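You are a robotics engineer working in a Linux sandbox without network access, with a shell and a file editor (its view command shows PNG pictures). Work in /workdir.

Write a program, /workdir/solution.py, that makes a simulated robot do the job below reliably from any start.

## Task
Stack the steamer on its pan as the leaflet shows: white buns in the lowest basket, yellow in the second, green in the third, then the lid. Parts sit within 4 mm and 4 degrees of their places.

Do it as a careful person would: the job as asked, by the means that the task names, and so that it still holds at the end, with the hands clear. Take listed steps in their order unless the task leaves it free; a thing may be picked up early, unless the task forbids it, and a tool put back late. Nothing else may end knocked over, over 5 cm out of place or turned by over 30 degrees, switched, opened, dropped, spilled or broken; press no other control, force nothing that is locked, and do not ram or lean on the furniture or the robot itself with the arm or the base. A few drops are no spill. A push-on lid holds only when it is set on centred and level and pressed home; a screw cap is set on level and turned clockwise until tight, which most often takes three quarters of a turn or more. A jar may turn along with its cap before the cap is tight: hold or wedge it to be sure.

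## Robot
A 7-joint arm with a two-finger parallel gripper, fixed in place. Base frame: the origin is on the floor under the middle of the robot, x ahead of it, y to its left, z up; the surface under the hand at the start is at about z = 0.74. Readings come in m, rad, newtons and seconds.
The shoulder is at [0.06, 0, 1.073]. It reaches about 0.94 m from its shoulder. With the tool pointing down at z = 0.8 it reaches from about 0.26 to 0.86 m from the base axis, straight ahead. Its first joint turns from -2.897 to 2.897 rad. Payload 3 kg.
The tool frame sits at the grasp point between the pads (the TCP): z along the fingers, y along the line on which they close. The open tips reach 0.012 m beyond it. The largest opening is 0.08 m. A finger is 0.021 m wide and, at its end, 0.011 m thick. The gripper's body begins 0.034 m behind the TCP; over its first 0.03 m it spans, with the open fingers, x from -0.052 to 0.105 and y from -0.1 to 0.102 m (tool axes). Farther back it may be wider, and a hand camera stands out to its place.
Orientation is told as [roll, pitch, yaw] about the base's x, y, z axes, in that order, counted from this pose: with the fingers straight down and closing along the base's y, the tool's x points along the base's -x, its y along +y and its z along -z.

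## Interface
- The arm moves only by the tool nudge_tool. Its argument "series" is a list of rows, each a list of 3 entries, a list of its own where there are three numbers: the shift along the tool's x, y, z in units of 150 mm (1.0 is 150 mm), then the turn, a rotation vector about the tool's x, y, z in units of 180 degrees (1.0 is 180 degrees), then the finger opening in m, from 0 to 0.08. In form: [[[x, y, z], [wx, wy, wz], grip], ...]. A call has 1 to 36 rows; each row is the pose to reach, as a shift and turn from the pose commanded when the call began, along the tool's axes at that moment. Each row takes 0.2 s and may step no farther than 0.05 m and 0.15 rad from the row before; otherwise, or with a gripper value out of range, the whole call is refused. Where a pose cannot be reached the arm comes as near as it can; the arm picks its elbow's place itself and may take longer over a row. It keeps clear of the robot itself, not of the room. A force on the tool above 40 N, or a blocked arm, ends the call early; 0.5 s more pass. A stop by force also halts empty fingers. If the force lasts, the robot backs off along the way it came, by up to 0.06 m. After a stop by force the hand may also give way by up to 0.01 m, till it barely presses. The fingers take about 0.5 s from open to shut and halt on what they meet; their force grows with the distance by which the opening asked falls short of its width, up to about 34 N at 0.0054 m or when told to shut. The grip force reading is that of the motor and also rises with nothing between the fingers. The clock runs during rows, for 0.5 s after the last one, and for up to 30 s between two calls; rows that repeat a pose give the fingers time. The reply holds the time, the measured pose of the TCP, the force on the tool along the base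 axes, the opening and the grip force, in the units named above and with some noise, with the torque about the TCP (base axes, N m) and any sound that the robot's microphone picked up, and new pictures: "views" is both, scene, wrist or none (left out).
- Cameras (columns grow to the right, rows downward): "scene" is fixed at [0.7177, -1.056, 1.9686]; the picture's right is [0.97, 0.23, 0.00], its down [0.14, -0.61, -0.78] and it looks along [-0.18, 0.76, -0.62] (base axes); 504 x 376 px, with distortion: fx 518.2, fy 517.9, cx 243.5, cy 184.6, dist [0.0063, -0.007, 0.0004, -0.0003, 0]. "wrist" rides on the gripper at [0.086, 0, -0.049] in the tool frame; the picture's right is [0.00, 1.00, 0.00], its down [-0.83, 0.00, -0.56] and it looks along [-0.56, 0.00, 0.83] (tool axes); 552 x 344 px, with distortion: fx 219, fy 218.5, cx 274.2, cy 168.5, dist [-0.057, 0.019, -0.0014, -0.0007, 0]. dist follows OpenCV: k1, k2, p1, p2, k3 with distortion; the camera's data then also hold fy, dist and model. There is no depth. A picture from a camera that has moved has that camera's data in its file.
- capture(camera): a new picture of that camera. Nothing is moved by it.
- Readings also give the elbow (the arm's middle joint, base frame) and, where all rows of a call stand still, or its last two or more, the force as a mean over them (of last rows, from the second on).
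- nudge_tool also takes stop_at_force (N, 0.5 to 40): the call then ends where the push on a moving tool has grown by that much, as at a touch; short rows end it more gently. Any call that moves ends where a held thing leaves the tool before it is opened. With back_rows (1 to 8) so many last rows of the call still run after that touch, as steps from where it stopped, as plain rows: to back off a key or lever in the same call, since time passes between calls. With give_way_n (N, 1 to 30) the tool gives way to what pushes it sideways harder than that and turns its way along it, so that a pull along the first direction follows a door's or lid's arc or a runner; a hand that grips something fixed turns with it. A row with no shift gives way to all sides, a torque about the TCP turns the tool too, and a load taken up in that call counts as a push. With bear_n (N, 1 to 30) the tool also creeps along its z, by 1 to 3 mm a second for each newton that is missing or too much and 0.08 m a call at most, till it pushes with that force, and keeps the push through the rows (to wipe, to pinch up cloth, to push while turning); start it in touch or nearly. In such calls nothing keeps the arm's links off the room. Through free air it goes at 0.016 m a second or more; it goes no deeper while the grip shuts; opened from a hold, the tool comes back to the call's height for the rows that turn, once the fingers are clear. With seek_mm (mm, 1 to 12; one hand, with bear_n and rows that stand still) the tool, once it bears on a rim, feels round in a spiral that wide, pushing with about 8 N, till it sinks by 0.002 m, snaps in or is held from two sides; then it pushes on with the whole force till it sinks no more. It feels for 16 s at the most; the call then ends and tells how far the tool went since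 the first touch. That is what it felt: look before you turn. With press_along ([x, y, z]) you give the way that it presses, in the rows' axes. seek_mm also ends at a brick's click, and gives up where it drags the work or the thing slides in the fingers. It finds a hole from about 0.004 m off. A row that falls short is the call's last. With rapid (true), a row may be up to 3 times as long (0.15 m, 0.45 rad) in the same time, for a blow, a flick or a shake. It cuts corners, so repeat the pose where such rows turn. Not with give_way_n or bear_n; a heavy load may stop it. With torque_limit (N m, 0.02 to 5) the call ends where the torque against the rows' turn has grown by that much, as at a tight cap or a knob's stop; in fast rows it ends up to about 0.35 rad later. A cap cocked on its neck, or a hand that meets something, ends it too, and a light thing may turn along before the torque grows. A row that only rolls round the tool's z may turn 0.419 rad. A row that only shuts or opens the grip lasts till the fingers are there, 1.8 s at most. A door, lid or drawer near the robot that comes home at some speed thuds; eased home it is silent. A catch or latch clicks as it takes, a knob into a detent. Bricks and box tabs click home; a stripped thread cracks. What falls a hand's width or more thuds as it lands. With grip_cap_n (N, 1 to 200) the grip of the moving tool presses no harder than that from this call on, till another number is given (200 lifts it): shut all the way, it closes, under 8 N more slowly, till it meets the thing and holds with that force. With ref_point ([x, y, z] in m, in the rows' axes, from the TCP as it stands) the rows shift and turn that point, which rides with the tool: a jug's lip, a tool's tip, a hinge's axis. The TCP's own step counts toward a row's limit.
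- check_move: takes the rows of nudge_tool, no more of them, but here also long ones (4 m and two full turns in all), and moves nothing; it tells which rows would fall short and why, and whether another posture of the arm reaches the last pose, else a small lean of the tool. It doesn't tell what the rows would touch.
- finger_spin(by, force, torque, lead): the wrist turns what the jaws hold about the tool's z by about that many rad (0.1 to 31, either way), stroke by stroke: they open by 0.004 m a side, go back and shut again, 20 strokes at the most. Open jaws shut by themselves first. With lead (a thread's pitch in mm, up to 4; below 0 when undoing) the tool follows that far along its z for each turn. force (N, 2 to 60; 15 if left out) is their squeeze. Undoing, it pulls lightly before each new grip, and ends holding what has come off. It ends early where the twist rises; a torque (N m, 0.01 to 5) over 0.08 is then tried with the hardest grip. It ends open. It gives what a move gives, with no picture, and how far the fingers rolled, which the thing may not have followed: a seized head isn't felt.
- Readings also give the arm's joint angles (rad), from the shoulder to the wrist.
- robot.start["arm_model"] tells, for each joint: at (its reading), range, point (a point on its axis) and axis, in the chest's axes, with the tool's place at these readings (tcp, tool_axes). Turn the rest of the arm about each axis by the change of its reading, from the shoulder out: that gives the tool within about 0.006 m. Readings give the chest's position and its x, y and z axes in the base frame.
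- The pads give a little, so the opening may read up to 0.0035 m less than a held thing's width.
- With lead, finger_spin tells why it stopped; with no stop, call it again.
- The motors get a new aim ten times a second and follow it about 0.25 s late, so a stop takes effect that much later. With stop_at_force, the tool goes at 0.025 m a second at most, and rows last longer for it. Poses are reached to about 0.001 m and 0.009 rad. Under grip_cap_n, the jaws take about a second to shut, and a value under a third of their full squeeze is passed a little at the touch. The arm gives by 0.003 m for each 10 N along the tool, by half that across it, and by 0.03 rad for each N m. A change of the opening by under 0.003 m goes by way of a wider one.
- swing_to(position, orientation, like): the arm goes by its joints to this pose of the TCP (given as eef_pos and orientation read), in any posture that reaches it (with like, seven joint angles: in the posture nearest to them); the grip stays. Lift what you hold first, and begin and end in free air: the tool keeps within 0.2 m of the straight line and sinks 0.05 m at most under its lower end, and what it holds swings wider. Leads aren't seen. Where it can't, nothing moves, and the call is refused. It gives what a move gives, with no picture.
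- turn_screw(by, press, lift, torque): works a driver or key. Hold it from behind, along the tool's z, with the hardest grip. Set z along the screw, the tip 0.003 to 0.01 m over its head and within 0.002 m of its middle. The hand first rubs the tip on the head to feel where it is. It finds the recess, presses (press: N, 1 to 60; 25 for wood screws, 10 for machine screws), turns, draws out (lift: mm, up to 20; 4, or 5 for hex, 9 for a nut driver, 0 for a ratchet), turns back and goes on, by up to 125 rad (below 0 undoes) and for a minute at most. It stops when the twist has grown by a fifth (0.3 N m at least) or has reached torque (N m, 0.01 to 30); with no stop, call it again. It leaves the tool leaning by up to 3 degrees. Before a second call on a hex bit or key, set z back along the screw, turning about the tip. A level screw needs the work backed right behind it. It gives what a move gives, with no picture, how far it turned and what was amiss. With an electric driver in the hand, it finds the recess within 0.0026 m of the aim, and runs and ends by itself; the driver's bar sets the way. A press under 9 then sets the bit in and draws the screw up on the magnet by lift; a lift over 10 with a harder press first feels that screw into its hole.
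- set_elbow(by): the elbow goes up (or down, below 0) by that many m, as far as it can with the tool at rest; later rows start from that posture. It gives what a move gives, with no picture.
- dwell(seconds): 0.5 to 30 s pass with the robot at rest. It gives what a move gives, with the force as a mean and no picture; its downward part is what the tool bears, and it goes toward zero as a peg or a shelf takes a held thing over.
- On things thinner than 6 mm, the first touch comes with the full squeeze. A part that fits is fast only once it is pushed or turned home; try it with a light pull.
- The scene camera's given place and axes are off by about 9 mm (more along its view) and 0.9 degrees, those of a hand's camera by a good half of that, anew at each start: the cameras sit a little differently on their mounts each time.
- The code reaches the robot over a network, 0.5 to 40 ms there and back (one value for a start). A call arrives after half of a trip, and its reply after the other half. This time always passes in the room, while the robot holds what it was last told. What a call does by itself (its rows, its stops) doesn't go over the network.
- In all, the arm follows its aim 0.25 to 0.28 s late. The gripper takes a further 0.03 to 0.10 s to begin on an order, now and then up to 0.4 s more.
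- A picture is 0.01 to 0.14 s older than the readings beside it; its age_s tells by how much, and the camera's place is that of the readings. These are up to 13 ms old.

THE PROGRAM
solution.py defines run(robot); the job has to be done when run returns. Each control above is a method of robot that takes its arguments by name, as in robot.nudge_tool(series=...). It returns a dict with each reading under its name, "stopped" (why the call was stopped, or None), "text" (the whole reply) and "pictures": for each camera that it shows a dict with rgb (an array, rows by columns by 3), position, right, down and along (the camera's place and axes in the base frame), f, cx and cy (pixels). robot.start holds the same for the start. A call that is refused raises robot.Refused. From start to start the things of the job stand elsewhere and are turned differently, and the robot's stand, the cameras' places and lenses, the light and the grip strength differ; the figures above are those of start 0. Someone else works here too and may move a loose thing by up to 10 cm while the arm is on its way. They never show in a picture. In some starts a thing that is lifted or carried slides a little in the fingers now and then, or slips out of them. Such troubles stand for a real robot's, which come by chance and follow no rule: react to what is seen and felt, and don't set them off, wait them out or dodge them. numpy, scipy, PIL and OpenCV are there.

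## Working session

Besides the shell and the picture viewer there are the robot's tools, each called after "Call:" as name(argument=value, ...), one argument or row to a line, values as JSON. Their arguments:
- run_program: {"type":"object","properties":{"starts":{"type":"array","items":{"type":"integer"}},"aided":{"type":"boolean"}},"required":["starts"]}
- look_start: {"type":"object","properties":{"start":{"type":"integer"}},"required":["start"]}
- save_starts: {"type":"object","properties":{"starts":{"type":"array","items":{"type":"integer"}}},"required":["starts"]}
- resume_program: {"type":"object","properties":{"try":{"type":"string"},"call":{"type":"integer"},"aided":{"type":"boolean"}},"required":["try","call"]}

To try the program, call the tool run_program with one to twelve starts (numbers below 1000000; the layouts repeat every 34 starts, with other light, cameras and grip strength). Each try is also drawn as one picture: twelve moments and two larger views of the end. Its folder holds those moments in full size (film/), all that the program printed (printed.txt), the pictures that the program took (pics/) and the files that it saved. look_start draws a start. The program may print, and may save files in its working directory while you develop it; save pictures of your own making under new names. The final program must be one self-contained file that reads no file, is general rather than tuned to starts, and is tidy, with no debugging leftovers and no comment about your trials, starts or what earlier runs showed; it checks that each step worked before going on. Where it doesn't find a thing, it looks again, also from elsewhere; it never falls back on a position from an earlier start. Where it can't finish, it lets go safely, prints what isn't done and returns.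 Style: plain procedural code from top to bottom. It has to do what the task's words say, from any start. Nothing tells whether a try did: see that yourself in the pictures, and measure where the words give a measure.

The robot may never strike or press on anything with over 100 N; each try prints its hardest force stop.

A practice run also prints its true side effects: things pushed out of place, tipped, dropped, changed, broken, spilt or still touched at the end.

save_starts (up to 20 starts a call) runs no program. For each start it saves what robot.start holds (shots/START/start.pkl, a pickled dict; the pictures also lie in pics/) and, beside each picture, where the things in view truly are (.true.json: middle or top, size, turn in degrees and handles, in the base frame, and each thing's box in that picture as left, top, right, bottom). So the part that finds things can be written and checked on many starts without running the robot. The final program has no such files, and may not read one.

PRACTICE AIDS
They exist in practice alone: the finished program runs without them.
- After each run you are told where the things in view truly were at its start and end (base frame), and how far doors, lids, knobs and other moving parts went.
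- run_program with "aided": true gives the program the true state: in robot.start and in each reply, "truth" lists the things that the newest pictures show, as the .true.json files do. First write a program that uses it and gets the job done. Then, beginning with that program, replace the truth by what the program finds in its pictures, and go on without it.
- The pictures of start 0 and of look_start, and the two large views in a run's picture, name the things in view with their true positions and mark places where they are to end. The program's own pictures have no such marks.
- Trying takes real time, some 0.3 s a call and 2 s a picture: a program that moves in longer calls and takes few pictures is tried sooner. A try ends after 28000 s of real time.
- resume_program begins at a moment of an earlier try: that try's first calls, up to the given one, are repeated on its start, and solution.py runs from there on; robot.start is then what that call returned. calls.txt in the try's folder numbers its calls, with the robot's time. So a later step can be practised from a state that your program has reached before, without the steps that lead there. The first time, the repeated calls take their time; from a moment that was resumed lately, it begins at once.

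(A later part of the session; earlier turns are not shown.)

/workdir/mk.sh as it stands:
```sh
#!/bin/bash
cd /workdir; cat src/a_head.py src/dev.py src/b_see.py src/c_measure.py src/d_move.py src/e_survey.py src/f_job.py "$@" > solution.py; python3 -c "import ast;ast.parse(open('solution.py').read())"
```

```bash
cd /workdir && cat src/f_job.py
```

```text
# ---------------------------------------------------------------- close looks

def not_found(thing):
    world["missed"].append((thing["kind"], thing["p"]))
    return Trouble(f"the {name_of(thing['kind'])} is not where it was")


def find_pan():
    pan = world["pan"]
    for roll, distance in ((None, 0.2), (1.5, 0.24)):
        view = look_at(pan["p"] + PAN_H * UP, distance, (0.42, 0.2, 0.0), roll)
        place = measure_pan(view, pan["p"], 0.014)
        axes = None if place is None else read_handles(view, place)
        if axes is not None:
            pan.update(p=place, R=axes)
            return
    raise not_found(pan)


def find_basket(basket):
    """Its liner gives the pose; a slanting look at its stitches tells which way it is turned."""
    for leans, roll in (((0.3, 0.1, -0.1), None), ((0.0, -0.2), 1.5)):
        pose = measure_basket(look_at(basket["p"] + LINER_H * UP, 0.19, leans, roll), guesses_round(basket["p"]))
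        if pose:
            break
    else:
        raise not_found(basket)
    basket.update(p=pose[0], R=pose[1])
    for roll in (None, 0.8, -0.8, 0.0):
        axes = read_stitches(look_at(basket["p"] + 0.04 * UP, 0.25, (-0.48, -0.35, -0.2), roll), *pose)
        log("stitches", roll, axes is not None and np.degrees(yaw_of(axes)))
        if axes is not None:
            basket["R"] = axes
            return


def find_lid(lid):
    for leans, roll in (((0.42, 0.2, 0.0), None), ((0.2, 0.0, -0.2), 1.5)):
        view = look_at(lid["p"] + LID_H * UP, 0.2, leans, roll)
        pose = measure_lid(view, lid["p"], np.eye(3), np.eye(6)[:2], 0.016)
        if pose:
            lid.update(p=pose[0], R=pose[1])
            return
    raise not_found(lid)


def find_top_basket():
    """Measure the top basket, follow the stack if it has been shifted, and return the picture."""
    top = world["stack"][-1]
    for distance, roll in ((0.15, None), (0.2, 1.5), (0.26, 0.0)):
        view = look_at(top["p"] + LINER_H * UP, distance, (0.42, 0.2, 0.0), roll)
        pose = measure_basket(view, [(top["p"], top["R"])], least=8)
        if pose is None:
            spotted = [(place, top["R"]) for kind, place, _ in spot_things(view, top["p"][2]) if kind == "basket"]
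            pose = measure_basket(view, spotted, least=8)
        if pose and abs(pose[0][2] - top["p"][2]) < 0.015:
            break
    else:
        raise Trouble("the top basket is not in sight")
    if apart(pose[0], top["p"]) > 0.0015:
        twist = turn_z(yaw_of(pose[1] @ top["R"].T))
        for thing in [world["pan"]] + world["stack"][:-1] + world["laid"]:
            thing["p"] = np.r_[pose[0][:2], top["p"][2]] + twist @ (thing["p"] - top["p"])
            thing["R"] = twist @ thing["R"]
    top.update(p=np.r_[pose[0][:2], top["p"][2]], R=turn_z(yaw_of(pose[1])))
    return view


def stack_middle():
    """Halfway between the pan's axis and the top basket's, at that basket's height."""
    top = (world["stack"] or [world["pan"]])[-1]["p"]
    return np.r_[(top[:2] + world["pan"]["p"][:2]) / 2, top[2]]


def bun_places():
    return stack_middle() + circle(BUN_RING, LINER_H, 3) @ world["pan"]["R"].T


def in_stack(thing):
    return apart(thing["p"], world["pan"]["p"]) < RIM_R


def inspect_buns():
    """Note which buns lie right in the top basket; strays in it count as loose."""
    view = find_top_basket()
    top, colour = world["stack"][-1], COLOURS[len(world["stack"]) - 1]
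    pixels = pair_holes(view, find_holes(view, top["p"], top["R"]), top["p"], top["R"], 0.0015)[1]
    world["laid"] = [bun for bun in world["laid"] if bun["kind"] != colour]
    world["loose"] = [thing for thing in world["loose"] if not in_stack(thing)]
    goals, found = bun_places(), []
    for start in np.r_[goals, 2 * goals.mean(axis=0) - goals, [goals.mean(axis=0)]]:
        place = measure_bun([view], colour, start, np.eye(6)[:2], 0.018, on_paper=True)
        if place is None or apart(place, top["p"]) > 0.047 or any(apart(place, other) < 0.044 for other in found):
            continue
        middle = project(view, place + BUN_WAIST * UP)
        size = np.linalg.norm(project(view, place + circle(BUN_R, BUN_WAIST)) - middle, axis=1).min()
        if np.sum(np.linalg.norm(pixels - middle, axis=1) < 0.85 * size) < 2:
            found.append(place)
            right = min(apart(place, goal) for goal in goals) < 0.0022
            log("inspect", colour, min(apart(place, goal) for goal in goals), view_log[-1:])
            world["laid" if right else "loose"].append({"kind": colour, "p": place, "R": np.eye(3)})


def measure_again(thing, view, reach):
    """Update a thing's pose from a picture taken on the way to it."""
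    kind = thing["kind"]
    if kind == "basket":
        pose = measure_basket(view, [(thing["p"], thing["R"])], least=10)
    elif kind == "lid":
        pose = measure_lid(view, thing["p"], thing["R"], np.eye(6)[:2], reach)
    else:
        on_paper = thing["p"][2] > world["table"] + 0.008
        place = measure_bun([view], kind, thing["p"], np.eye(6)[:2], reach, on_paper)
        pose = None if place is None else (place, thing["R"])
    if pose is None:
        raise not_found(thing)
    log("seen", kind, pose[0], "moved", pose[0] - thing["p"], view_log[-1:])
    thing.update(p=pose[0], R=pose[1])


def measure_held(view):
    """Update where the held thing sits in the fingers."""
    held = arm["held"]
    place, axes = arm["p"] + arm["R"] @ held["p"], arm["R"] @ held["R"]
    x, y, z = arm["R"].T
    none = np.zeros(3)
    if held["kind"] == "basket":
        swung = [turn(angle * way) for angle, way in ((0, y), (0.15, y), (-0.15, y), (0.15, x), (-0.15, x))]
        pose = measure_basket(view, [(arm["p"] + swing @ (place - arm["p"]), swing @ axes) for swing in swung], least=10)
    elif held["kind"] == "lid":
        pose = measure_lid(view, place, axes, [[*x, *none], [*z, *none], [*y, *none], [*none, *y]], 0.008)
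    else:
        found = measure_bun([view], held["kind"], place, [[*x, *none], [*z, *none], [*y, *none]], 0.008, True, axes)
        pose = None if found is None else (found, axes)
    if pose is None:
        log("held not seen")
        return False
    log("held", held["kind"], (pose[0] - place) @ arm["R"], np.degrees(Rotation.from_matrix(axes.T @ pose[1]).as_rotvec()), view_log[-1:])
    held.update(p=(pose[0] - arm["p"]) @ arm["R"], R=arm["R"].T @ pose[1])
    return True


# ---------------------------------------------------------------- choosing how to hold things

def grips_for(kind):
    """Ways to hold a thing, each from 36 sides: the tool's places and axes in its frame, and costs."""
    if kind == "basket":
        grips = [([0, side * WALL_R, 0.039], lean, 4 * lean) for side in (-1, 1) for lean in (0, 0.2)]
    elif kind == "lid":
        grips = [([0, 0, 0.039], lean, 4 * abs(lean)) for lean in (0, 0.12, 0.24, 0.36, -0.15)]
    else:
        grips = [([shift, 0, above + 0.012 * np.cos(lean) + 0.0105 * abs(np.sin(lean))], lean, 4 * abs(lean) + extra)
                 for shift in (-0.004, 0.004) for above, extra in ((0.0055, 0), (0.0095, 0.7))
                 for lean in (0, 0.1, 0.2, 0.3, 0.4, 0.5, 0.6, 0.7, 0.8, -0.1, -0.2, -0.3, -0.4)]
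    turns = all_turns(36)
    return (np.concatenate([turns @ offset for offset, _, _ in grips]),
            np.concatenate([turns @ tool_axes(0, lean) for _, lean, _ in grips]),
            np.repeat([cost for _, _, cost in grips], 36))


def openings_for(kind):
    """The opening to come in with, a narrower one for tight places, and the width when held."""
    return {"basket": (0.036, 0.026, 0.0135), "lid": (0.05, 0.04, 2 * KNOB_R)}.get(kind, (0.066, 0.056, 2 * BUN_R))


def cost_of(places, axes, openings, rings, loaded=False):
    """How awkward it is to come down on each pose; infinite where the arm would touch something."""
    limbs = posture(places, axes)
    gap = np.where(limbs["fits"], 0.015, -1)
    for height in (0, 0.03, 0.07):
        clear = gap > 0
        if clear.any():
            gaps = clearance(places[clear] + height * UP, axes[clear], openings, rings, loaded and height > 0)
            gap[clear] = np.minimum(gap[clear], gaps)
    strain = 0.1 * np.abs(limbs["roll"] - 0.8) + 0.15 * roll_needed(places, axes) + 10 * np.maximum(0.29 - limbs["span"], 0)
    return np.where(gap > 0.0003, 0.007 / (np.abs(gap) + 0.001) + strain, np.inf)


def choose_grip(thing, goal=None, levels=0):
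    """The best (cost, place, axes, opening) to take a thing with, so that it can also reach its goal.

    A goal is a place, axes, and the number of turns at which the thing looks the same.
    """
    offsets, axes, base = grips_for(thing["kind"])
    rings = obstacles(thing, levels)
    wide, narrow, width = openings_for(thing["kind"])
    if goal:
        place, pose, count = goal
        putting = cost_of(place + offsets @ pose.T, pose @ axes, [narrow], rings).reshape(-1, count, 36 // count)
        base = base + np.tile(np.minimum(putting.min(axis=1), 8), count).ravel()
    places, poses = thing["p"] + offsets @ thing["R"].T, thing["R"] @ axes
    cost = np.array([base + cost_of(places, poses, [wide, width], rings),
                     base + cost_of(places, poses, [narrow], rings) + 0.4])
    which, best = np.unravel_index(cost.argmin(), cost.shape)
    return cost.min(), offsets[best], axes[best], (wide, narrow)[which]


def held_at(places, turns):
    """The tool poses that bring the held thing to these places and axes."""
    axes = turns @ arm["held"]["R"].T
    return places - axes @ arm["held"]["p"], axes


def choose_turn(place, turns, rings):
    """The best (cost, axes) of the held thing for setting it down at a place."""
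    places, axes = held_at(place, turns)
    cost = cost_of(places, axes, openings_for(arm["held"]["kind"])[1:2], rings, loaded=True)
    return cost.min(), turns[cost.argmin()]


def all_turns(count, axes=np.eye(3)):
    return Rotation.from_rotvec(np.arange(count)[:, None] * 2 * np.pi / count * UP).as_matrix() @ axes


def without(things, thing):
    return [other for other in things if other is not thing]


# ---------------------------------------------------------------- taking and putting

def rise(height):
    place = pull_in_reach(arm["p"] + height * UP, arm["R"], margin=0.001)
    if glide(place, arm["R"], step=0.012):
        raise Trouble("the hand was stopped")


def take(thing, goal=None):
    """Grip a loose thing and lift it."""
    kind = thing["kind"]
    cost, offset, axes, opening = choose_grip(thing, goal)
    if not np.isfinite(cost):
        raise Trouble(f"there is no room to take the {name_of(kind)}")
    log("grip", kind, cost, offset, np.degrees(yaw_of(axes)), np.degrees(tilt_of(-axes)), opening)
    pose = thing["R"] @ axes
    travel(pull_in_reach(thing["p"] + thing["R"] @ offset + 0.07 * UP, pose, margin=0.001), pose)
    measure_again(thing, photo(), 0.012)
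    place, pose = thing["p"] + thing["R"] @ offset, thing["R"] @ axes
    set_grip(opening)
    settle(place + 0.04 * UP, pose)
    if creep(place, pose, step=0.005, force=4):
        raise Trouble(f"the fingers met something on the way to the {name_of(kind)}")
    settle(place, pose)
    set_grip(0, cap=15 if kind in COLOURS else 200)
    width = openings_for(kind)[2]
    log("closed", arm["width"], arm["p"] - place)
    if not width - 0.009 < arm["width"] < width + 0.005:
        set_grip(opening)
        raise Trouble(f"the fingers missed the {name_of(kind)}")
    arm["held"] = {"kind": kind, "p": (thing["p"] - arm["p"]) @ arm["R"], "R": arm["R"].T @ thing["R"], "width": arm["width"]}
    world["loose"] = without(world["loose"], thing)
    if thing["p"][2] < world["table"] + 0.006:
        world["spots"].append((kind, thing["p"]))
    rise(0.07)
    measure_held(photo())


def put(place, axes, into_stack=False):
    """Lower the held thing to a pose until it rests, let go and rise. Returns the thing."""
    kind = arm["held"]["kind"]
    for _ in range(3):
        tool, pose = held_at(place, axes)
        travel(pull_in_reach(tool + 0.065 * UP, pose, margin=0.001), pose)
        view = photo()
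        if into_stack and kind in COLOURS:
            top = world["stack"][-1]
            seen = measure_basket(view, [(top["p"], top["R"])], least=7)
            log("top", seen and seen[0] - top["p"])
            if seen is None or apart(seen[0], top["p"]) > 0.002:
                known, hover = top["p"], (arm["p"], arm["R"])
                find_top_basket()
                if apart(known, top["p"]) > 0.002:
                    raise Trouble("the stack is not where it was")
                travel(*hover)
                view = photo()
        if kind != "lid":
            measure_held(view)
        tool, pose = held_at(place, axes)
        for height, step in ((0.013, 0.005), (0.003, 0.002)):
            if creep(tool + height * UP, pose, step, force=3):
                break
            settle(tool + height * UP, pose)
        else:
            glide(tool - 0.004 * UP, pose, step=0.001, force=2)
        log("touch", arm["p"] - tool)
        if arm["p"][2] < tool[2] + 0.004:
            set_grip(openings_for(kind)[1])
            arm["held"] = None
            thing = {"kind": kind, "p": place, "R": axes}
            rise(0.065)
            set_grip(OPEN)
            return thing
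        rise(0.05)
    raise Trouble(f"the {name_of(kind)} does not go down")


def put_aside():
    """Set the held thing down on a spot that a part has left, where it is easy to take again."""
    kind = arm["held"]["kind"]
    spots = [place for left, place in world["spots"] if kind in COLOURS or left not in COLOURS]
    if kind in COLOURS:
        spots += [place + shift for left, place in world["spots"] if left == "basket" for shift in circle(0.05, 0, 6)]
    rings, radius = obstacles(), BUN_R if kind in COLOURS else RIM_R
    best = (np.inf, None, None)
    for place in spots:
        if gap_to(place + 0.006 * UP, rings) < radius + 0.005:
            continue
        cost, axes = choose_turn(place, all_turns(36), rings)
        cost += apart(place, arm["p"])
        if cost < best[0] and kind in COLOURS:
            cost += 2 * choose_grip({"kind": kind, "p": place, "R": np.eye(3)}, levels=COLOURS.index(kind) + 1)[0]
        if cost < best[0]:
            best = (cost, place, axes)
    if best[1] is None:
        raise Trouble(f"there is no free spot for the {name_of(kind)}")
    log("aside", best[0], best[1])
    thing = put(*best[1:])
    world["loose"].append(dict(thing, R=np.eye(3)) if kind in COLOURS else thing)


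# ---------------------------------------------------------------- the job

def next_seat():
    """Where the underside of the next basket, or of the lid, belongs."""
    return np.r_[stack_middle()[:2], world["table"] + PAN_SEAT + BASKET_SEAT * len(world["stack"])]


def add_basket():
    if not world["stack"]:
        find_pan()
    basket = min(loose("basket"), key=lambda thing: apart(thing["p"], world["pan"]["p"]))
    find_basket(basket)
    seat, turns = next_seat(), all_turns(2, world["pan"]["R"] @ turn_z(np.pi / 2))
    for _ in range(4):
        take(basket, (seat, turns[0], 2))
        basket = put(seat, choose_turn(seat, turns, obstacles())[1], into_stack=True)
        world["stack"].append(basket)
        view = look_at(seat + LINER_H * UP, 0.15, (0.42, 0.2, 0.0))
        pose = measure_basket(view, guesses_round(seat, basket["R"]))
        if pose is None:
            world["stack"].pop()
            raise Trouble("the basket is not on the stack")
        twist = Rotation.from_matrix(pose[1] @ basket["R"].T).magnitude()
        log("placed basket", pose[0] - seat, np.degrees(twist))
        if np.linalg.norm(pose[0] - seat) < 0.003 and twist < np.radians(2.2):
            basket.update(p=np.r_[pose[0][:2], seat[2]], R=turn_z(yaw_of(pose[1])))
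            return
        world["stack"].pop()
        basket.update(p=pose[0], R=pose[1])
        world["loose"].append(basket)
    raise Trouble("the basket does not sit right")


def add_bun(colour):
    top = world["stack"][-1]["p"]
    bun = min(loose(colour), key=lambda thing: apart(thing["p"], top))
    others = [thing for thing in world["laid"] + without(world["loose"], bun) if thing["kind"] == colour and in_stack(thing)]
    free = [goal for goal in bun_places() if all(apart(goal, other["p"]) > 0.03 for other in others)]
    goal = min(free, key=lambda place: apart(place, bun["p"])) if in_stack(bun) else free[0]
    take(bun, (goal, np.eye(3), 36))
    cost, axes = choose_turn(goal, all_turns(72), obstacles())
    log("put cost", cost)
    if cost > 5:
        put_aside()
        return
    world["laid"].append(put(goal, axes, into_stack=True))
    inspect_buns()


def clear_shadow():
    """Move buns away that would be out of the hand's reach behind the taller stack."""
    for bun in [thing for thing in world["loose"] if thing["kind"] in COLOURS]:
        if choose_grip(bun, levels=COLOURS.index(bun["kind"]) + 1)[0] > 3 + choose_grip(bun)[0]:
            take(bun)
            put_aside()


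def add_lid():
    lid = loose("lid")[0]
    find_lid(lid)
    seat, turns = next_seat(), all_turns(4, world["pan"]["R"])
    take(lid, (seat, turns[0], 4))
    lid = put(seat, choose_turn(seat, turns, obstacles())[1], into_stack=True)
    world["laid"].append(lid)
    for leans in ((0.42, 0.2), (-0.2, 0.0)):
        view = look_at(seat + LID_H * UP, 0.18, leans)
        log("lid placed", measure_lid(view, seat, lid["R"], np.eye(6)[:2], 0.008), seat)


def build():
    for level, colour in enumerate(COLOURS):
        if len(world["stack"]) == level:
            if level:
                clear_shadow()
            add_basket()
        if len(world["stack"]) == level + 1:
            for _ in range(12):
                if still_needed(colour) == 0:
                    break
                add_bun(colour)
            else:
                raise Trouble(f"the {colour} buns do not lie right")
    add_lid()


def free_hand():
    """After a trouble: get clear, and set down whatever is still held."""
    if arm["held"]:
        put_aside()
    else:
        rise(0.07 if arm["p"][2] < world["table"] + 0.3 else 0.0)
        set_grip(OPEN)


def run(robot):
    arm.update(robot=robot, grip=OPEN, held=None)
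    take_reading(robot.start)
    arm["shoulder"] = np.array(robot.start["chest position"]) + robot.start["arm_model"]["point"][0]
    world.update(mount=np.zeros(6), table=0.74, pan=None, tray=None, leaflet=None,
                 loose=[], stack=[], laid=[], spots=[], missed=[])
    for attempt in range(MAX_ATTEMPTS):
        try:
            if attempt:
                free_hand()
            survey(offset=np.radians((0, 8, -8)[attempt % 3]))
            build()
            view_from(azimuth_of(world["pan"]["p"]), 0.49)
            print("The steamer is stacked.")
            return
        except Trouble as trouble:
            print(f"Trying again: {trouble}.")
            log("TROUBLE", trouble); dump(f"trouble{attempt}")
    print("Not done")
```

```bash
cd /workdir && ./mk.sh && nproc && free -g
```

```text
2
               total        used        free      shared  buff/cache   available
Mem:               3           0           3           0           0           3
Swap:              0           0           0
```

Call:
run_program(
  starts=[0,1,2,4,31,9],
)

```text
start 0: the program ran to its end; ended at 692 s after 398 calls; force stops 0; side effects: none; picture: runs/014_start0/film.png
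truly, at the start (base frame, m): steamer pan middle [0.269, 0.346, 0.775], turned -43.0 degrees; steamer basket middle [0.116, 0.466, 0.766], turned -42.0 degrees; white bun middle [0.324, 0.183, 0.756], turned -174.0 degrees; white bun middle [0.506, 0.272, 0.76], turned 5.0 degrees; white bun middle [0.719, 0.27, 0.756], turned 92.0 degrees; steamer basket middle [0.036, 0.808, 0.766], turned 87.0 degrees; yellow bun middle [0.456, 0.223, 0.76], turned -28.0 degrees; yellow bun middle [0.595, 0.245, 0.76], turned 63.0 degrees; yellow bun middle [0.506, 0.371, 0.76], turned 72.0 degrees; steamer basket middle [0.235, 0.651, 0.766], turned 57.0 degrees; green bun middle [0.541, 0.075, 0.756], turned -87.0 degrees; green bun middle [0.574, 0.435, 0.756], turned 57.0 degrees; green bun middle [0.656, 0.359, 0.756], turned -66.0 degrees; woven lid middle [0.447, 0.506, 0.763], turned -44.0 degrees; bun tray middle [0.506, 0.272, 0.746], turned -45.0 degrees; leaflet middle [0.627, 0.602, 0.873], turned -45.0 degrees
truly, at the end (base frame, m): steamer pan middle [0.268, 0.347, 0.775], turned -44.0 degrees; steamer basket middle [0.266, 0.349, 0.828], turned -43.0 degrees; steamer basket middle [0.036, 0.808, 0.766], turned 87.0 degrees; yellow bun middle [0.291, 0.375, 0.872], turned -33.0 degrees; yellow bun middle [0.278, 0.312, 0.872], turned -152.0 degrees; yellow bun middle [0.232, 0.358, 0.872], turned 152.0 degrees; steamer basket middle [0.266, 0.349, 0.872], turned -43.0 degrees; green bun middle [0.541, 0.075, 0.756], turned -87.0 degrees; green bun middle [0.574, 0.435, 0.756], turned 57.0 degrees; green bun middle [0.656, 0.359, 0.756], turned -66.0 degrees; woven lid middle [0.447, 0.506, 0.763], turned -44.0 degrees; bun tray middle [0.506, 0.272, 0.746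], turned -45.0 degrees
truly, parts that move: light switch rocker turns from -7 (shut) to 7 (open) degrees: -7 at the start, -7 to -7 on the way, -7 at the end
Trying again: the yellow bun is not where it was.
Trying again: the yellow bun does not go down.
Trying again: the arm was held up.
Trying again: the yellow bun slipped out.
Trying again: the yellow bun is not where it was.
Trying again: the yellow bun is not where it was.
Not done

start 1: the program ran to its end; ended at 1072 s after 587 calls; force stops 0; side effects: st basket1 is still touched; picture: runs/014_start1/film.png
truly, at the start (base frame, m): steamer pan middle [0.379, -0.245, 0.775], turned -95.0 degrees; steamer basket middle [0.425, -0.037, 0.766], turned -85.0 degrees; white bun middle [0.343, -0.398, 0.756], turned 121.0 degrees; white bun middle [0.582, -0.429, 0.76], turned -156.0 degrees; white bun middle [0.644, -0.632, 0.756], turned -87.0 degrees; steamer basket middle [0.481, 0.218, 0.766], turned -132.0 degrees; yellow bun middle [0.43, -0.465, 0.76], turned -73.0 degrees; yellow bun middle [0.326, -0.618, 0.756], turned -60.0 degrees; yellow bun middle [0.69, -0.529, 0.756], turned 85.0 degrees; steamer basket middle [0.618, -0.027, 0.766], turned 93.0 degrees; green bun middle [0.339, -0.526, 0.756], turned -105.0 degrees; green bun middle [0.45, -0.386, 0.76], turned -96.0 degrees; green bun middle [0.667, -0.372, 0.756], turned -123.0 degrees; woven lid middle [0.611, -0.243, 0.763], turned -89.0 degrees; leaflet middle [0.819, -0.238, 0.873], turned -89.0 degrees
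truly, at the end (base frame, m): steamer pan middle [0.379, -0.245, 0.775], turned -95.0 degrees; steamer basket middle [0.377, -0.245, 0.828], turned -98.0 degrees; steamer basket middle [0.372, -0.245, 0.916], turned 80.0 degrees; steamer basket middle [0.375, -0.245, 0.872], turned 82.0 degrees; green bun middle [0.36, -0.21, 0.916], turned -13.0 degrees; green bun middle [0.408, -0.252, 0.916], turned 172.0 degrees; green bun middle [0.346, -0.276, 0.916], turned -40.0 degrees; woven lid middle [0.611, -0.243, 0.763], turned -89.0 degrees; bun tray middle [0.5, -0.465, 0.746], turned -90.0 degrees
Trying again: the stack is not where it was.
Trying again: the yellow bun does not go down.
Trying again: the yellow bun does not go down.
Trying again: the fingers met something on the way to the green bun.
Trying again: the fingers met something on the way to the green bun.
Trying again: the fingers met something on the way to the green bun.
Not done

start 2: the program ran to its end; ended at 361 s after 163 calls; force stops 0; side effects: none; picture: runs/014_start2/film.png
truly, at the start (base frame, m): steamer pan middle [0.292, 0.384, 0.775], turned -1.0 degrees; steamer basket middle [0.081, 0.374, 0.766], turned -11.0 degrees; white bun middle [0.429, 0.329, 0.756], turned 117.0 degrees; white bun middle [0.53, 0.331, 0.756], turned 174.0 degrees; white bun middle [0.585, 0.57, 0.76], turned 100.0 degrees; steamer basket middle [-0.213, 0.43, 0.766], turned -86.0 degrees; yellow bun middle [0.6, 0.418, 0.76], turned 50.0 degrees; yellow bun middle [0.685, 0.537, 0.756], turned -59.0 degrees; yellow bun middle [0.489, 0.573, 0.76], turned 148.0 degrees; steamer basket middle [0.082, 0.585, 0.766], turned 83.0 degrees; green bun middle [0.625, 0.318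, 0.756], turned 178.0 degrees; green bun middle [0.504, 0.432, 0.76], turned -92.0 degrees; green bun middle [0.451, 0.668, 0.756], turned 51.0 degrees; woven lid middle [0.301, 0.602, 0.763], turned -8.0 degrees
truly, at the end (base frame, m): steamer pan middle [0.292, 0.384, 0.775], turned -1.0 degrees; steamer basket middle [0.081, 0.374, 0.766], turned -11.0 degrees; white bun middle [0.429, 0.329, 0.756], turned 117.0 degrees; white bun middle [0.53, 0.331, 0.756], turned 174.0 degrees; white bun middle [0.585, 0.57, 0.76], turned 100.0 degrees; steamer basket middle [-0.213, 0.43, 0.766], turned -86.0 degrees; yellow bun middle [0.6, 0.418, 0.76], turned 50.0 degrees; yellow bun middle [0.685, 0.537, 0.756], turned -59.0 degrees; yellow bun middle [0.489, 0.573, 0.76], turned 148.0 degrees; steamer basket middle [0.082, 0.585, 0.766], turned 83.0 degrees; green bun middle [0.625, 0.318, 0.756], turned 178.0 degrees; green bun middle [0.504, 0.432, 0.76], turned -92.0 degrees; green bun middle [0.451, 0.668, 0.756], turned 51.0 degrees; woven lid middle [0.301, 0.602, 0.763], turned -8.0 degrees; handwheel middle [-0.385, 0.61, 0.761], turned 0.0 degrees; steel roller middle [-0.453, 0.411, 0.763], turned 90.0 degrees
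Trying again: the arm was held up.
Trying again: the arm was held up.
Trying again: the arm was held up.
Trying again: the arm was held up.
Trying again: the arm was held up.
Trying again: the arm was held up.
Not done

start 4: the program ran to its end; ended at 885 s after 519 calls; force stops 0; side effects: none; picture: runs/014_start4/film.png
truly, at the start (base frame, m): steamer pan middle [0.29, 0.383, 0.775], turned -2.0 degrees; steamer basket middle [0.06, 0.396, 0.766], turned 10.0 degrees; white bun middle [0.44, 0.41, 0.76], turned 0.0 degrees; white bun middle [0.51, 0.48, 0.76], turned 50.0 degrees; white bun middle [0.585, 0.563, 0.76], turned 151.0 degrees; steamer basket middle [-0.171, 0.54, 0.766], turned -131.0 degrees; yellow bun middle [0.566, 0.396, 0.76], turned 59.0 degrees; yellow bun middle [0.648, 0.479, 0.756], turned 120.0 degrees; yellow bun middle [0.545, 0.665, 0.756], turned 76.0 degrees; steamer basket middle [0.064, 0.608, 0.766], turned 177.0 degrees; green bun middle [0.466, 0.308, 0.756], turned -54.0 degrees; green bun middle [0.625, 0.679, 0.756], turned -110.0 degrees; green bun middle [0.492, 0.554, 0.76], turned 1.0 degrees; woven lid middle [0.269, 0.604, 0.763], turned -7.0 degrees; bun tray middle [0.51, 0.48, 0.746], turned 0.0 degrees
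truly, at the end (base frame, m): steamer pan middle [0.291, 0.383, 0.775], turned -1.0 degrees; steamer basket middle [0.292, 0.385, 0.828], turned 1.0 degrees; steamer basket middle [0.295, 0.386, 0.916], turned -173.0 degrees; steamer basket middle [0.294, 0.387, 0.872], turned -180.0 degrees; green bun middle [0.466, 0.308, 0.756], turned -54.0 degrees; green bun middle [0.625, 0.679, 0.756], turned -110.0 degrees; green bun middle [0.492, 0.554, 0.76], turned 1.0 degrees; woven lid middle [0.269, 0.604, 0.763], turned -7.0 degrees; bun tray middle [0.51, 0.48, 0.746], turned 0.0 degrees
Trying again: the yellow bun is not where it was.
Trying again: the fingers met something on the way to the green bun.
Trying again: the fingers met something on the way to the green bun.
Trying again: the fingers met something on the way to the green bun.
Trying again: the fingers met something on the way to the green bun.
Trying again: the fingers met something on the way to the green bun.
Not done

start 31: the program ran to its end; ended at 548 s after 317 calls; force stops 0; side effects: none; picture: runs/014_start31/film.png
truly, at the start (base frame, m): steamer pan middle [0.552, 0.085, 0.775], turned -45.0 degrees; steamer basket middle [0.396, 0.199, 0.766], turned -49.0 degrees; white bun middle [0.676, -0.018, 0.76], turned 158.0 degrees; white bun middle [0.803, 0.016, 0.76], turned 16.0 degrees; white bun middle [0.911, 0.111, 0.756], turned 61.0 degrees; steamer basket middle [0.305, 0.466, 0.766], turned 151.0 degrees; yellow bun middle [0.705, -0.166, 0.756], turned 101.0 degrees; yellow bun middle [0.937, -0.116, 0.756], turned -63.0 degrees; yellow bun middle [0.893, 0.001, 0.76], turned -42.0 degrees; steamer basket middle [0.56, 0.365, 0.766], turned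 37.0 degrees; green bun middle [0.809, -0.239, 0.756], turned 79.0 degrees; green bun middle [0.601, -0.079, 0.756], turned 10.0 degrees; green bun middle [0.826, 0.177, 0.756], turned -173.0 degrees; woven lid middle [0.706, 0.237, 0.763], turned -45.0 degrees
truly, at the end (base frame, m): steamer pan middle [0.552, 0.085, 0.775], turned -45.0 degrees; steamer basket middle [0.551, 0.085, 0.828], turned -45.0 degrees; steamer basket middle [0.305, 0.466, 0.766], turned 151.0 degrees; yellow bun middle [0.577, 0.111, 0.872], turned 142.0 degrees; yellow bun middle [0.924, -0.114, 0.756], turned -56.0 degrees; yellow bun middle [0.516, 0.094, 0.872], turned 114.0 degrees; steamer basket middle [0.552, 0.085, 0.872], turned -45.0 degrees; green bun middle [0.809, -0.239, 0.756], turned 79.0 degrees; green bun middle [0.601, -0.079, 0.756], turned 10.0 degrees; green bun middle [0.826, 0.177, 0.756], turned -173.0 degrees; woven lid middle [0.706, 0.237, 0.763], turned -45.0 degrees
Trying again: the white bun slipped out.
Trying again: the yellow bun slipped out.
Trying again: the arm was held up.
Trying again: the arm was held up.
Trying again: the arm was held up.
Trying again: the arm was held up.
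Not done

start 9: the program ran to its end; ended at 989 s after 594 calls; force stops 0; side effects: none; picture: runs/014_start9/film.png
truly, at the start (base frame, m): steamer pan middle [0.29, 0.399, 0.775], turned -5.0 degrees; steamer basket middle [0.077, 0.36, 0.766], turned 8.0 degrees; white bun middle [0.445, 0.43, 0.76], turned 0.0 degrees; white bun middle [0.674, 0.422, 0.756], turned -168.0 degrees; white bun middle [0.585, 0.57, 0.76], turned 100.0 degrees; steamer basket middle [-0.168, 0.533, 0.766], turned 59.0 degrees; yellow bun middle [0.516, 0.326, 0.756], turned -28.0 degrees; yellow bun middle [0.473, 0.665, 0.756], turned -165.0 degrees; yellow bun middle [0.445, 0.57, 0.76], turned 117.0 degrees; steamer basket middle [0.084, 0.568, 0.766], turned 78.0 degrees; green bun middle [0.609, 0.324, 0.756], turned 146.0 degrees; green bun middle [0.53, 0.445, 0.76], turned 3.0 degrees; green bun middle [0.566, 0.707, 0.756], turned -164.0 degrees; woven lid middle [0.282, 0.617, 0.763], turned 0.0 degrees
truly, at the end (base frame, m): steamer pan middle [0.288, 0.396, 0.775], turned -6.0 degrees; steamer basket middle [0.287, 0.393, 0.828], turned -5.0 degrees; steamer basket middle [0.284, 0.389, 0.916], turned -7.0 degrees; steamer basket middle [0.285, 0.392, 0.872], turned -7.0 degrees; woven lid middle [0.283, 0.389, 0.957], turned -7.0 degrees
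Trying again: the fingers missed the green bun.
Trying again: the stack is not where it was.
The steamer is stacked.
```

```bash
cd /workdir && cut -c1-200 runs/014_start0/log.txt
```

```text
[23] pan [0.2777 0.3473 0.74  ] ('tray', (array([0.5127, 0.2723]), 46, 0.81)) ('leaflet', (array([0.5627, 0.5373]), 46, 0.85))
[23] loose basket(0.237,0.651)0.79 basket(0.038,0.802)0.74 basket(0.120,0.473)0.73 lid(0.450,0.508)1.00 green(0.549,0.078)1.00 green(0.575,0.437)1.00 green(0.657,0.359)1.00 yellow(0.510,0.373)1.00 yel
[23] others pan(0.278,0.347)0.73 white(-0.138,0.926)0.43 pan(0.278,0.601)0.38 white(0.192,0.397)0.28
[57] calibration 5 [ 0.0049 -0.0053 -0.0118 -0.002  -0.0036  0.0062  0.1158  0.466   0.7406  0.3251] 0.0751
[57] pan [0.2707 0.3432 0.7406] ('tray', (array([0.5057, 0.2732]), 46, 0.93)) ('leaflet', (array([0.5607, 0.5382]), 44, 0.83))
[57] loose basket(0.233,0.649)0.85 basket(0.116,0.467)0.85 basket(0.035,0.802)0.77 lid(0.445,0.506)1.00 green(0.541,0.076)1.00 green(0.572,0.436)1.00 green(0.653,0.360)1.00 yellow(0.505,0.372)1.00 yel
[57] others pan(0.271,0.343)0.76 pan(0.270,0.604)0.42 white(-0.142,0.930)0.38 pan(0.077,0.765)0.29
[72] pan [0.2684 0.3462 0.7406] 0.9306
[72] handles 47.0 0.8268
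[78] stitches None 138.6316
[78] grip basket 1.1282 [ 0.0481 -0.0573  0.039 ] -140.0 0.0 0.036
[80] seen basket [0.1161 0.4658 0.7405] moved [ 0.0006 -0.0002  0.0002] []
[91] closed 0.0131 [-0.0005  0.0006  0.0005]
[93] held basket [ 0.0026 -0.001  -0.001 ] [0.0986 0.1768 1.6879] []
[96] held basket [ 0.     -0.0001  0.0001] [-0.0006 -0.0477  0.0271] []
[105] stopped row 5: the force on the tool changed by 8 [0.2715 0.4197 0.8417] [0.6, 0.8, -0.5] {'stop_at_force': 2}
[105] touch [ 0.0001 -0.0007  0.0003]
[111] placed basket [-0.0009  0.0003  0.0001] 0.4344
[111] grip white 4.1163 [-0.0007  0.0039  0.0185] -80.0 5.7296 0.066
[115] seen white [0.3245 0.183  0.7406] moved [ 0.0007 -0.0008  0.    ] [1.0]
[128] closed 0.0471 [-0.0003  0.0002 -0.0005]
[129] held white [ 0.0017  0.0004 -0.0003] [0. 0. 0.] [0.8]
[129] put cost 3.0559
[135] top [ 0.     -0.0002  0.0003]
[135] held white [-0.0013 -0.0002  0.0008] [-0. -0.  0.] [0.78]
[144] stopped row 6: the force on the tool changed by 8 [0.2898 0.3708 0.8311] [0.2, -0.3, 0.2] {'stop_at_force': 2}
[144] touch [ 0.0004  0.0007 -0.0004]
[150] inspect white 0.0002 [0.96]
[150] grip white 3.062 [0.0039 0.0007 0.0185] 10.0 5.7296 0.066
[155] seen white [0.5065 0.2728 0.7446] moved [0.0011 0.0002 0.    ] [0.62]
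[166] closed 0.0473 [-0.0003 -0.0005 -0.0002]
[168] held white [ 0.0047  0.0007 -0.0031] [-0.  0.  0.] [0.69]
[168] put cost inf
[168] aside 1.9359 [0.5065 0.2728 0.7446]
[173] held white [-0.0027  0.0004  0.0024] [ 0. -0. -0.] [0.74]
[185] stopped row 6: the force on the tool changed by 8 [0.5079 0.2737 0.7628] [0.6, -0.7, 0.6] {'stop_at_force': 2}
[185] touch [ 0.0001 -0.      0.0004]
[190] grip white 3.058 [0.0039 0.0007 0.0185] 10.0 5.7296 0.066
[192] seen white [0.5039 0.2723 0.7446] moved [-0.0025 -0.0005  0.    ] [0.68]
[204] closed 0.0469 [ 0.     -0.0006 -0.0002]
[206] held white [ 0.0041 -0.0005 -0.0024] [-0.  0. -0.] [0.62]
[206] put cost 4.1031
[211] top [ 0.0006  0.0001 -0.    ]
[211] held white [-0.0015  0.0013  0.0021] [ 0. -0.  0.] [0.75]
[220] stopped row 5: the force on the tool changed by 8 [0.2325 0.3549 0.8317] [0.2, 0.4, -0.8] {'stop_at_force': 2}
[220] touch [-0.0009 -0.0014  0.0005]
[226] inspect white 0.002 [0.53]
[226] inspect white 0.0051 [0.67]
[226] grip white 5.7287 [ 0.0039 -0.0007  0.0201] 170.0 17.1887 0.056
[233] seen white [0.232  0.3613 0.813 ] moved [0.0056 0.0038 0.    ] [0.51]
[244] closed 0.0459 [ 0.0002  0.0002 -0.0004]
[246] held white [0.0052 0.0002 0.0003] [ 0. -0.  0.] [0.77]
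[246] put cost 1.6271
[247] top [-0.      0.0003  0.0003]
[247] held white [0.0001 0.0002 0.    ] [-0. -0.  0.] [0.91]
[254] stopped row 5: the force on the tool changed by 9 [0.2409 0.3525 0.8328] [0.4, 0.0, -0.6] {'stop_at_force': 2}
[254] touch [ 0.0007 -0.0006  0.0014]
[261] inspect white 0.0012 [0.68]
[261] inspect white 0.0019 [0.62]
[261] grip white 3.0329 [ 0.0031 -0.0026  0.0193] 140.0 11.4592 0.066
[266] seen white [0.7185 0.2708 0.7406] moved [ 0.0001 -0.0009  0.    ] [0.97]
[277] closed 0.0458 [-0.0002 -0.0001  0.0002]
[279] held white [ 0.0003 -0.      0.0004] [ 0. -0. -0.] [0.9]
[279] put cost 1.4869
[285] top [ 0.0001 -0.      0.0001]
[285] held white [ 0.001   0.0001 -0.001 ] [ 0. -0.  0.] [0.9]
[293] stopped row 4: the force on the tool changed by 8 [0.2763 0.3186 0.8326] [0.0, 0.3, -0.6] {'stop_at_force': 2}
[293] touch [-0.0005 -0.0002  0.001 ]
[300] inspect white 0.0007 [0.71]
[300] inspect white 0.001 [0.56]
[300] inspect white 0.0016 [0.65]
[309] elbow 0.0546 0.0332
[313] elbow 0.0577 0.0577
[313] stitches None 56.706
[313] grip basket 1.1937 [0.0573 0.0481 0.039 ] -50.0 0.0 0.036
[318] elbow 0.064 0.0509
[318] seen basket [0.2357 0.6514 0.7408] moved [0.0006 0.     0.0004] [0.29]
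[332] closed 0.0131 [-0.0003  0.0002  0.0001]
[334] held basket [ 0.0027 -0.0009 -0.0001] [-0.1014 -0.0631  1.7954] [0.29]
[339] held basket [ 0.     -0.      0.0001] [ 0.0851  0.0236 -0.0381] [0.29]
[349] stopped row 6: the force on the tool changed by 9 [0.3408 0.3468 0.8862] [0.6, 0.1, 1.3] {'stop_at_force': 2}
[349] touch [-0.0004  0.0001  0.0005]
[356] placed basket [-0.0004  0.0007 -0.0002] 0.1797
[356] grip yellow 3.7507 [-0.0026 -0.0031  0.0215] -130.0 0.0 0.066
[360] seen yellow [0.4546 0.2208 0.7446] moved [-0.0006 -0.0025  0.    ] [0.79]
[371] closed 0.0459 [ 0.0002  0.0001 -0.0011]
[373] held yellow [-0.0034 -0.0004  0.0018] [ 0. -0. -0.] [0.91]
[373] put cost 1.4595
[377] top [-0.0003 -0.0004 -0.    ]
[377] held yellow [-0.0011  0.0002  0.0004] [ 0. -0. -0.] [0.82]
[387] stopped row 7: the force on the tool changed by 8 [0.2867 0.3709 0.8776] [-0.5, 0.2, 0.3] {'stop_at_force': 2}
[387] touch [ 0.0007  0.0006 -0.002 ]
[394] inspect yellow 0.0011 [0.67]
[394] grip yellow 4.6315 [-0.     -0.004   0.0225] -90.0 5.7296 0.066
[398] seen yellow [0.5059 0.3697 0.7446] moved [ 0.0006 -0.0019  0.    ] [0.74]
[411] closed 0.0457 [-0.0005 -0.0002  0.0015]
[413] held yellow [-0.0035  0.0006  0.0027] [0. 0. 0.] [0.93]
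[413] put cost 1.0954
[418] top [ 0.0001  0.     -0.0002]
[418] held yellow [ 0.0003 -0.0002 -0.0005] [ 0. -0. -0.] [0.91]
[430] stopped row 6: the force on the tool changed by 8 [0.2404 0.3548 0.8812] [0.2, 0.1, -0.4] {'stop_at_force': 2}
[430] touch [ 0.0012 -0.0004 -0.0017]
[437] elbow 0.0587 0.0158
[437] inspect yellow 0.0026 [0.68]
[437] grip yellow 4.157 [ 0.0039 -0.0007  0.0185] -10.0 5.7296 0.056
[440] seen yellow [0.2323 0.3565 0.857 ] moved [-0.0021  0.0002  0.    ] [0.51]
[450] closed 0.0461 [0.0003 0.0003 0.0001]
[452] held yellow [ 0.0009 -0.0007  0.0015] [ 0.  0. -0.] [0.8]
[452] put cost 1.594
[454] top [-0.0002  0.     -0.0003]
[454] held yellow [-0.0002  0.      0.    ] [-0. -0.  0.] [0.85]
[463] stopped row 7: the force on the tool changed by 8 [0.2349 0.3571 0.8755] [0.7, -1.1, 0.7] {'stop_at_force': 2}
[463] touch [-0.0006  0.0012 -0.0017]
[470] inspect yellow 0.0016 [0.51]
[470] grip yellow 4.141 [-0.0031  0.0026  0.0193] -40.0 11.4592 0.066
[475] TROUBLE the yellow bun is not where it was
[482] inspect yellow 0.0018 [0.69]
[504] pan [0.2682 0.3484 0.7406] ('tray', (array([0.5057, 0.2734]), 46, 0.93)) ('leaflet', (array([0.5582, 0.5384]), 45, 0.87))
[504] loose basket(0.034,0.804)0.76 lid(0.444,0.507)1.00 green(0.541,0.078)1.00 green(0.654,0.359)1.00 green(0.572,0.436)1.00 yellow(0.596,0.245)0.60
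[504] others white(0.721,0.771)0.44 white(-0.143,0.929)0.42
[504] grip yellow 4.3318 [-0.0031  0.0026  0.0215] 140.0 0.0 0.066
[516] seen yellow [0.5942 0.2463 0.7446] moved [-0.0013  0.0014  0.    ] [0.68]
[529] closed 0.0459 [-0.0002  0.0001  0.0005]
[531] held yellow [-0.0042 -0.0003  0.0028] [-0. -0. -0.] [0.95]
[531] put cost 1.2157
[536] top [-0.0001 -0.0006 -0.0001]
[536] held yellow [ 0.0001  0.0002 -0.0002] [-0. -0. -0.] [0.95]
[539] stopped row 10: the force on the tool changed b 12 [0.2862 0.3706 0.9111] [-0.9, 0.3, 1.7] {'stop_at_force': 3}
[540] stopped row 3: the force on the tool changed by 18 [0.2862 0.3707 0.9111] [0.4, -0.3, 0.2] {'stop_at_force': 3}
[540] touch [ 0.0004 -0.0001  0.0295]
[543] top [-0.0002 -0.0005  0.0002]
[543] held yellow [ 0.0001  0.     -0.0001] [-0. -0. -0.] [0.93]
[546] stopped row 10: the force on the tool changed b 12 [0.2865 0.3712 0.9111] [0.5, -0.5, 0.7] {'stop_at_force': 3}
[547] stopped row 2: the force on the tool changed by 18 [0.2857 0.3711 0.9112] [0.3, 0.8, 1.1] {'stop_at_force': 3}
[547] touch [-0.0002  0.0003  0.0298]
[550] top [-0.0003 -0.0005 -0.0001]
[550] held yellow [ 0. -0. -0.] [-0. -0. -0.] [0.95]
[552] stopped row 9: the force on the tool changed by 12 [0.2865 0.3711 0.9112] [-0.5, 0.4, 1.0] {'stop_at_force': 3}
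[554] stopped row 5: the force on the tool changed by 18 [0.2861 0.3709 0.9112] [-0.6, 0.3, -0.1] {'stop_at_force': 3}
[554] touch [0.0002 0.     0.0298]
[555] TROUBLE the yellow bun does not go down
[555] aside 1.8742 [0.2607 0.6081 0.7408]
[565] stopped row 11: the held thing left the tool; t 17 [0.2627 0.574  0.9586] [1.0, -1.0, -0.6] {}
[565] TROUBLE the arm was held up
[565] aside 1.6541 [0.2607 0.6081 0.7408]
[574] TROUBLE the yellow bun slipped out
[581] inspect yellow 0.0008 [0.69]
[581] inspect yellow 0.0019 [0.62]
[593] elbow 0.0556 0.0329
[602] pan [0.2682 0.3484 0.7406] ('tray', (array([0.5057, 0.2734]), 46, 0.93)) ('leaflet', (array([0.5582, 0.5384]), 45, 0.86))
[602] loose basket(0.035,0.802)0.75 lid(0.446,0.507)0.91 green(0.541,0.077)1.00 green(0.654,0.359)1.00 green(0.572,0.435)1.00 yellow(0.412,0.542)1.00
[602] others white(-0.143,0.928)0.41 white(0.720,0.768)0.33
[602] grip yellow 3.6199 [0.0007 0.0039 0.0193] -100.0 11.4592 0.066
[615] seen yellow [0.4094 0.536  0.7626] moved [-0.0031 -0.0058  0.    ] [0.56]
[624] closed 0.0464 [ 0.0006 -0.0003 -0.0001]
[626] held yellow [-0.0016 -0.0009  0.0033] [-0. -0.  0.] [0.9]
[626] put cost 1.7208
[631] top [-0.     -0.0003  0.0002]
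[631] held yellow [-0.0017  0.      0.0016] [-0.  0. -0.] [0.74]
[641] touch [ 0.0003  0.0002 -0.0035]
[647] inspect yellow 0.0006 [0.62]
[647] inspect yellow 0.0015 [0.65]
[647] inspect yellow 0.0024 [0.57]
[647] grip yellow 4.4915 [-0.0014  0.0038  0.0201] -70.0 17.1887 0.056
[652] TROUBLE the yellow bun is not where it was
[656] inspect yellow 0.0005 [0.67]
[656] inspect yellow 0.0011 [0.67]
[656] inspect yellow 0.0023 [0.53]
[678] pan [0.2682 0.3484 0.7406] ('tray', (array([0.5057, 0.2734]), 46, 0.94)) ('leaflet', (array([0.5582, 0.5384]), 45, 0.88))
[678] loose yellow(0.278,0.312)9.00 basket(0.035,0.805)0.81 lid(0.445,0.506)1.00 green(0.541,0.076)1.00 green(0.571,0.436)1.00 green(0.654,0.359)1.00
[678] others white(-0.142,0.929)0.29 pan(0.083,0.760)0.29
[678] grip yellow 4.6008 [-0.0014  0.0038  0.0201] -70.0 17.1887 0.056
[692] TROUBLE the yellow bun is not where it was
```

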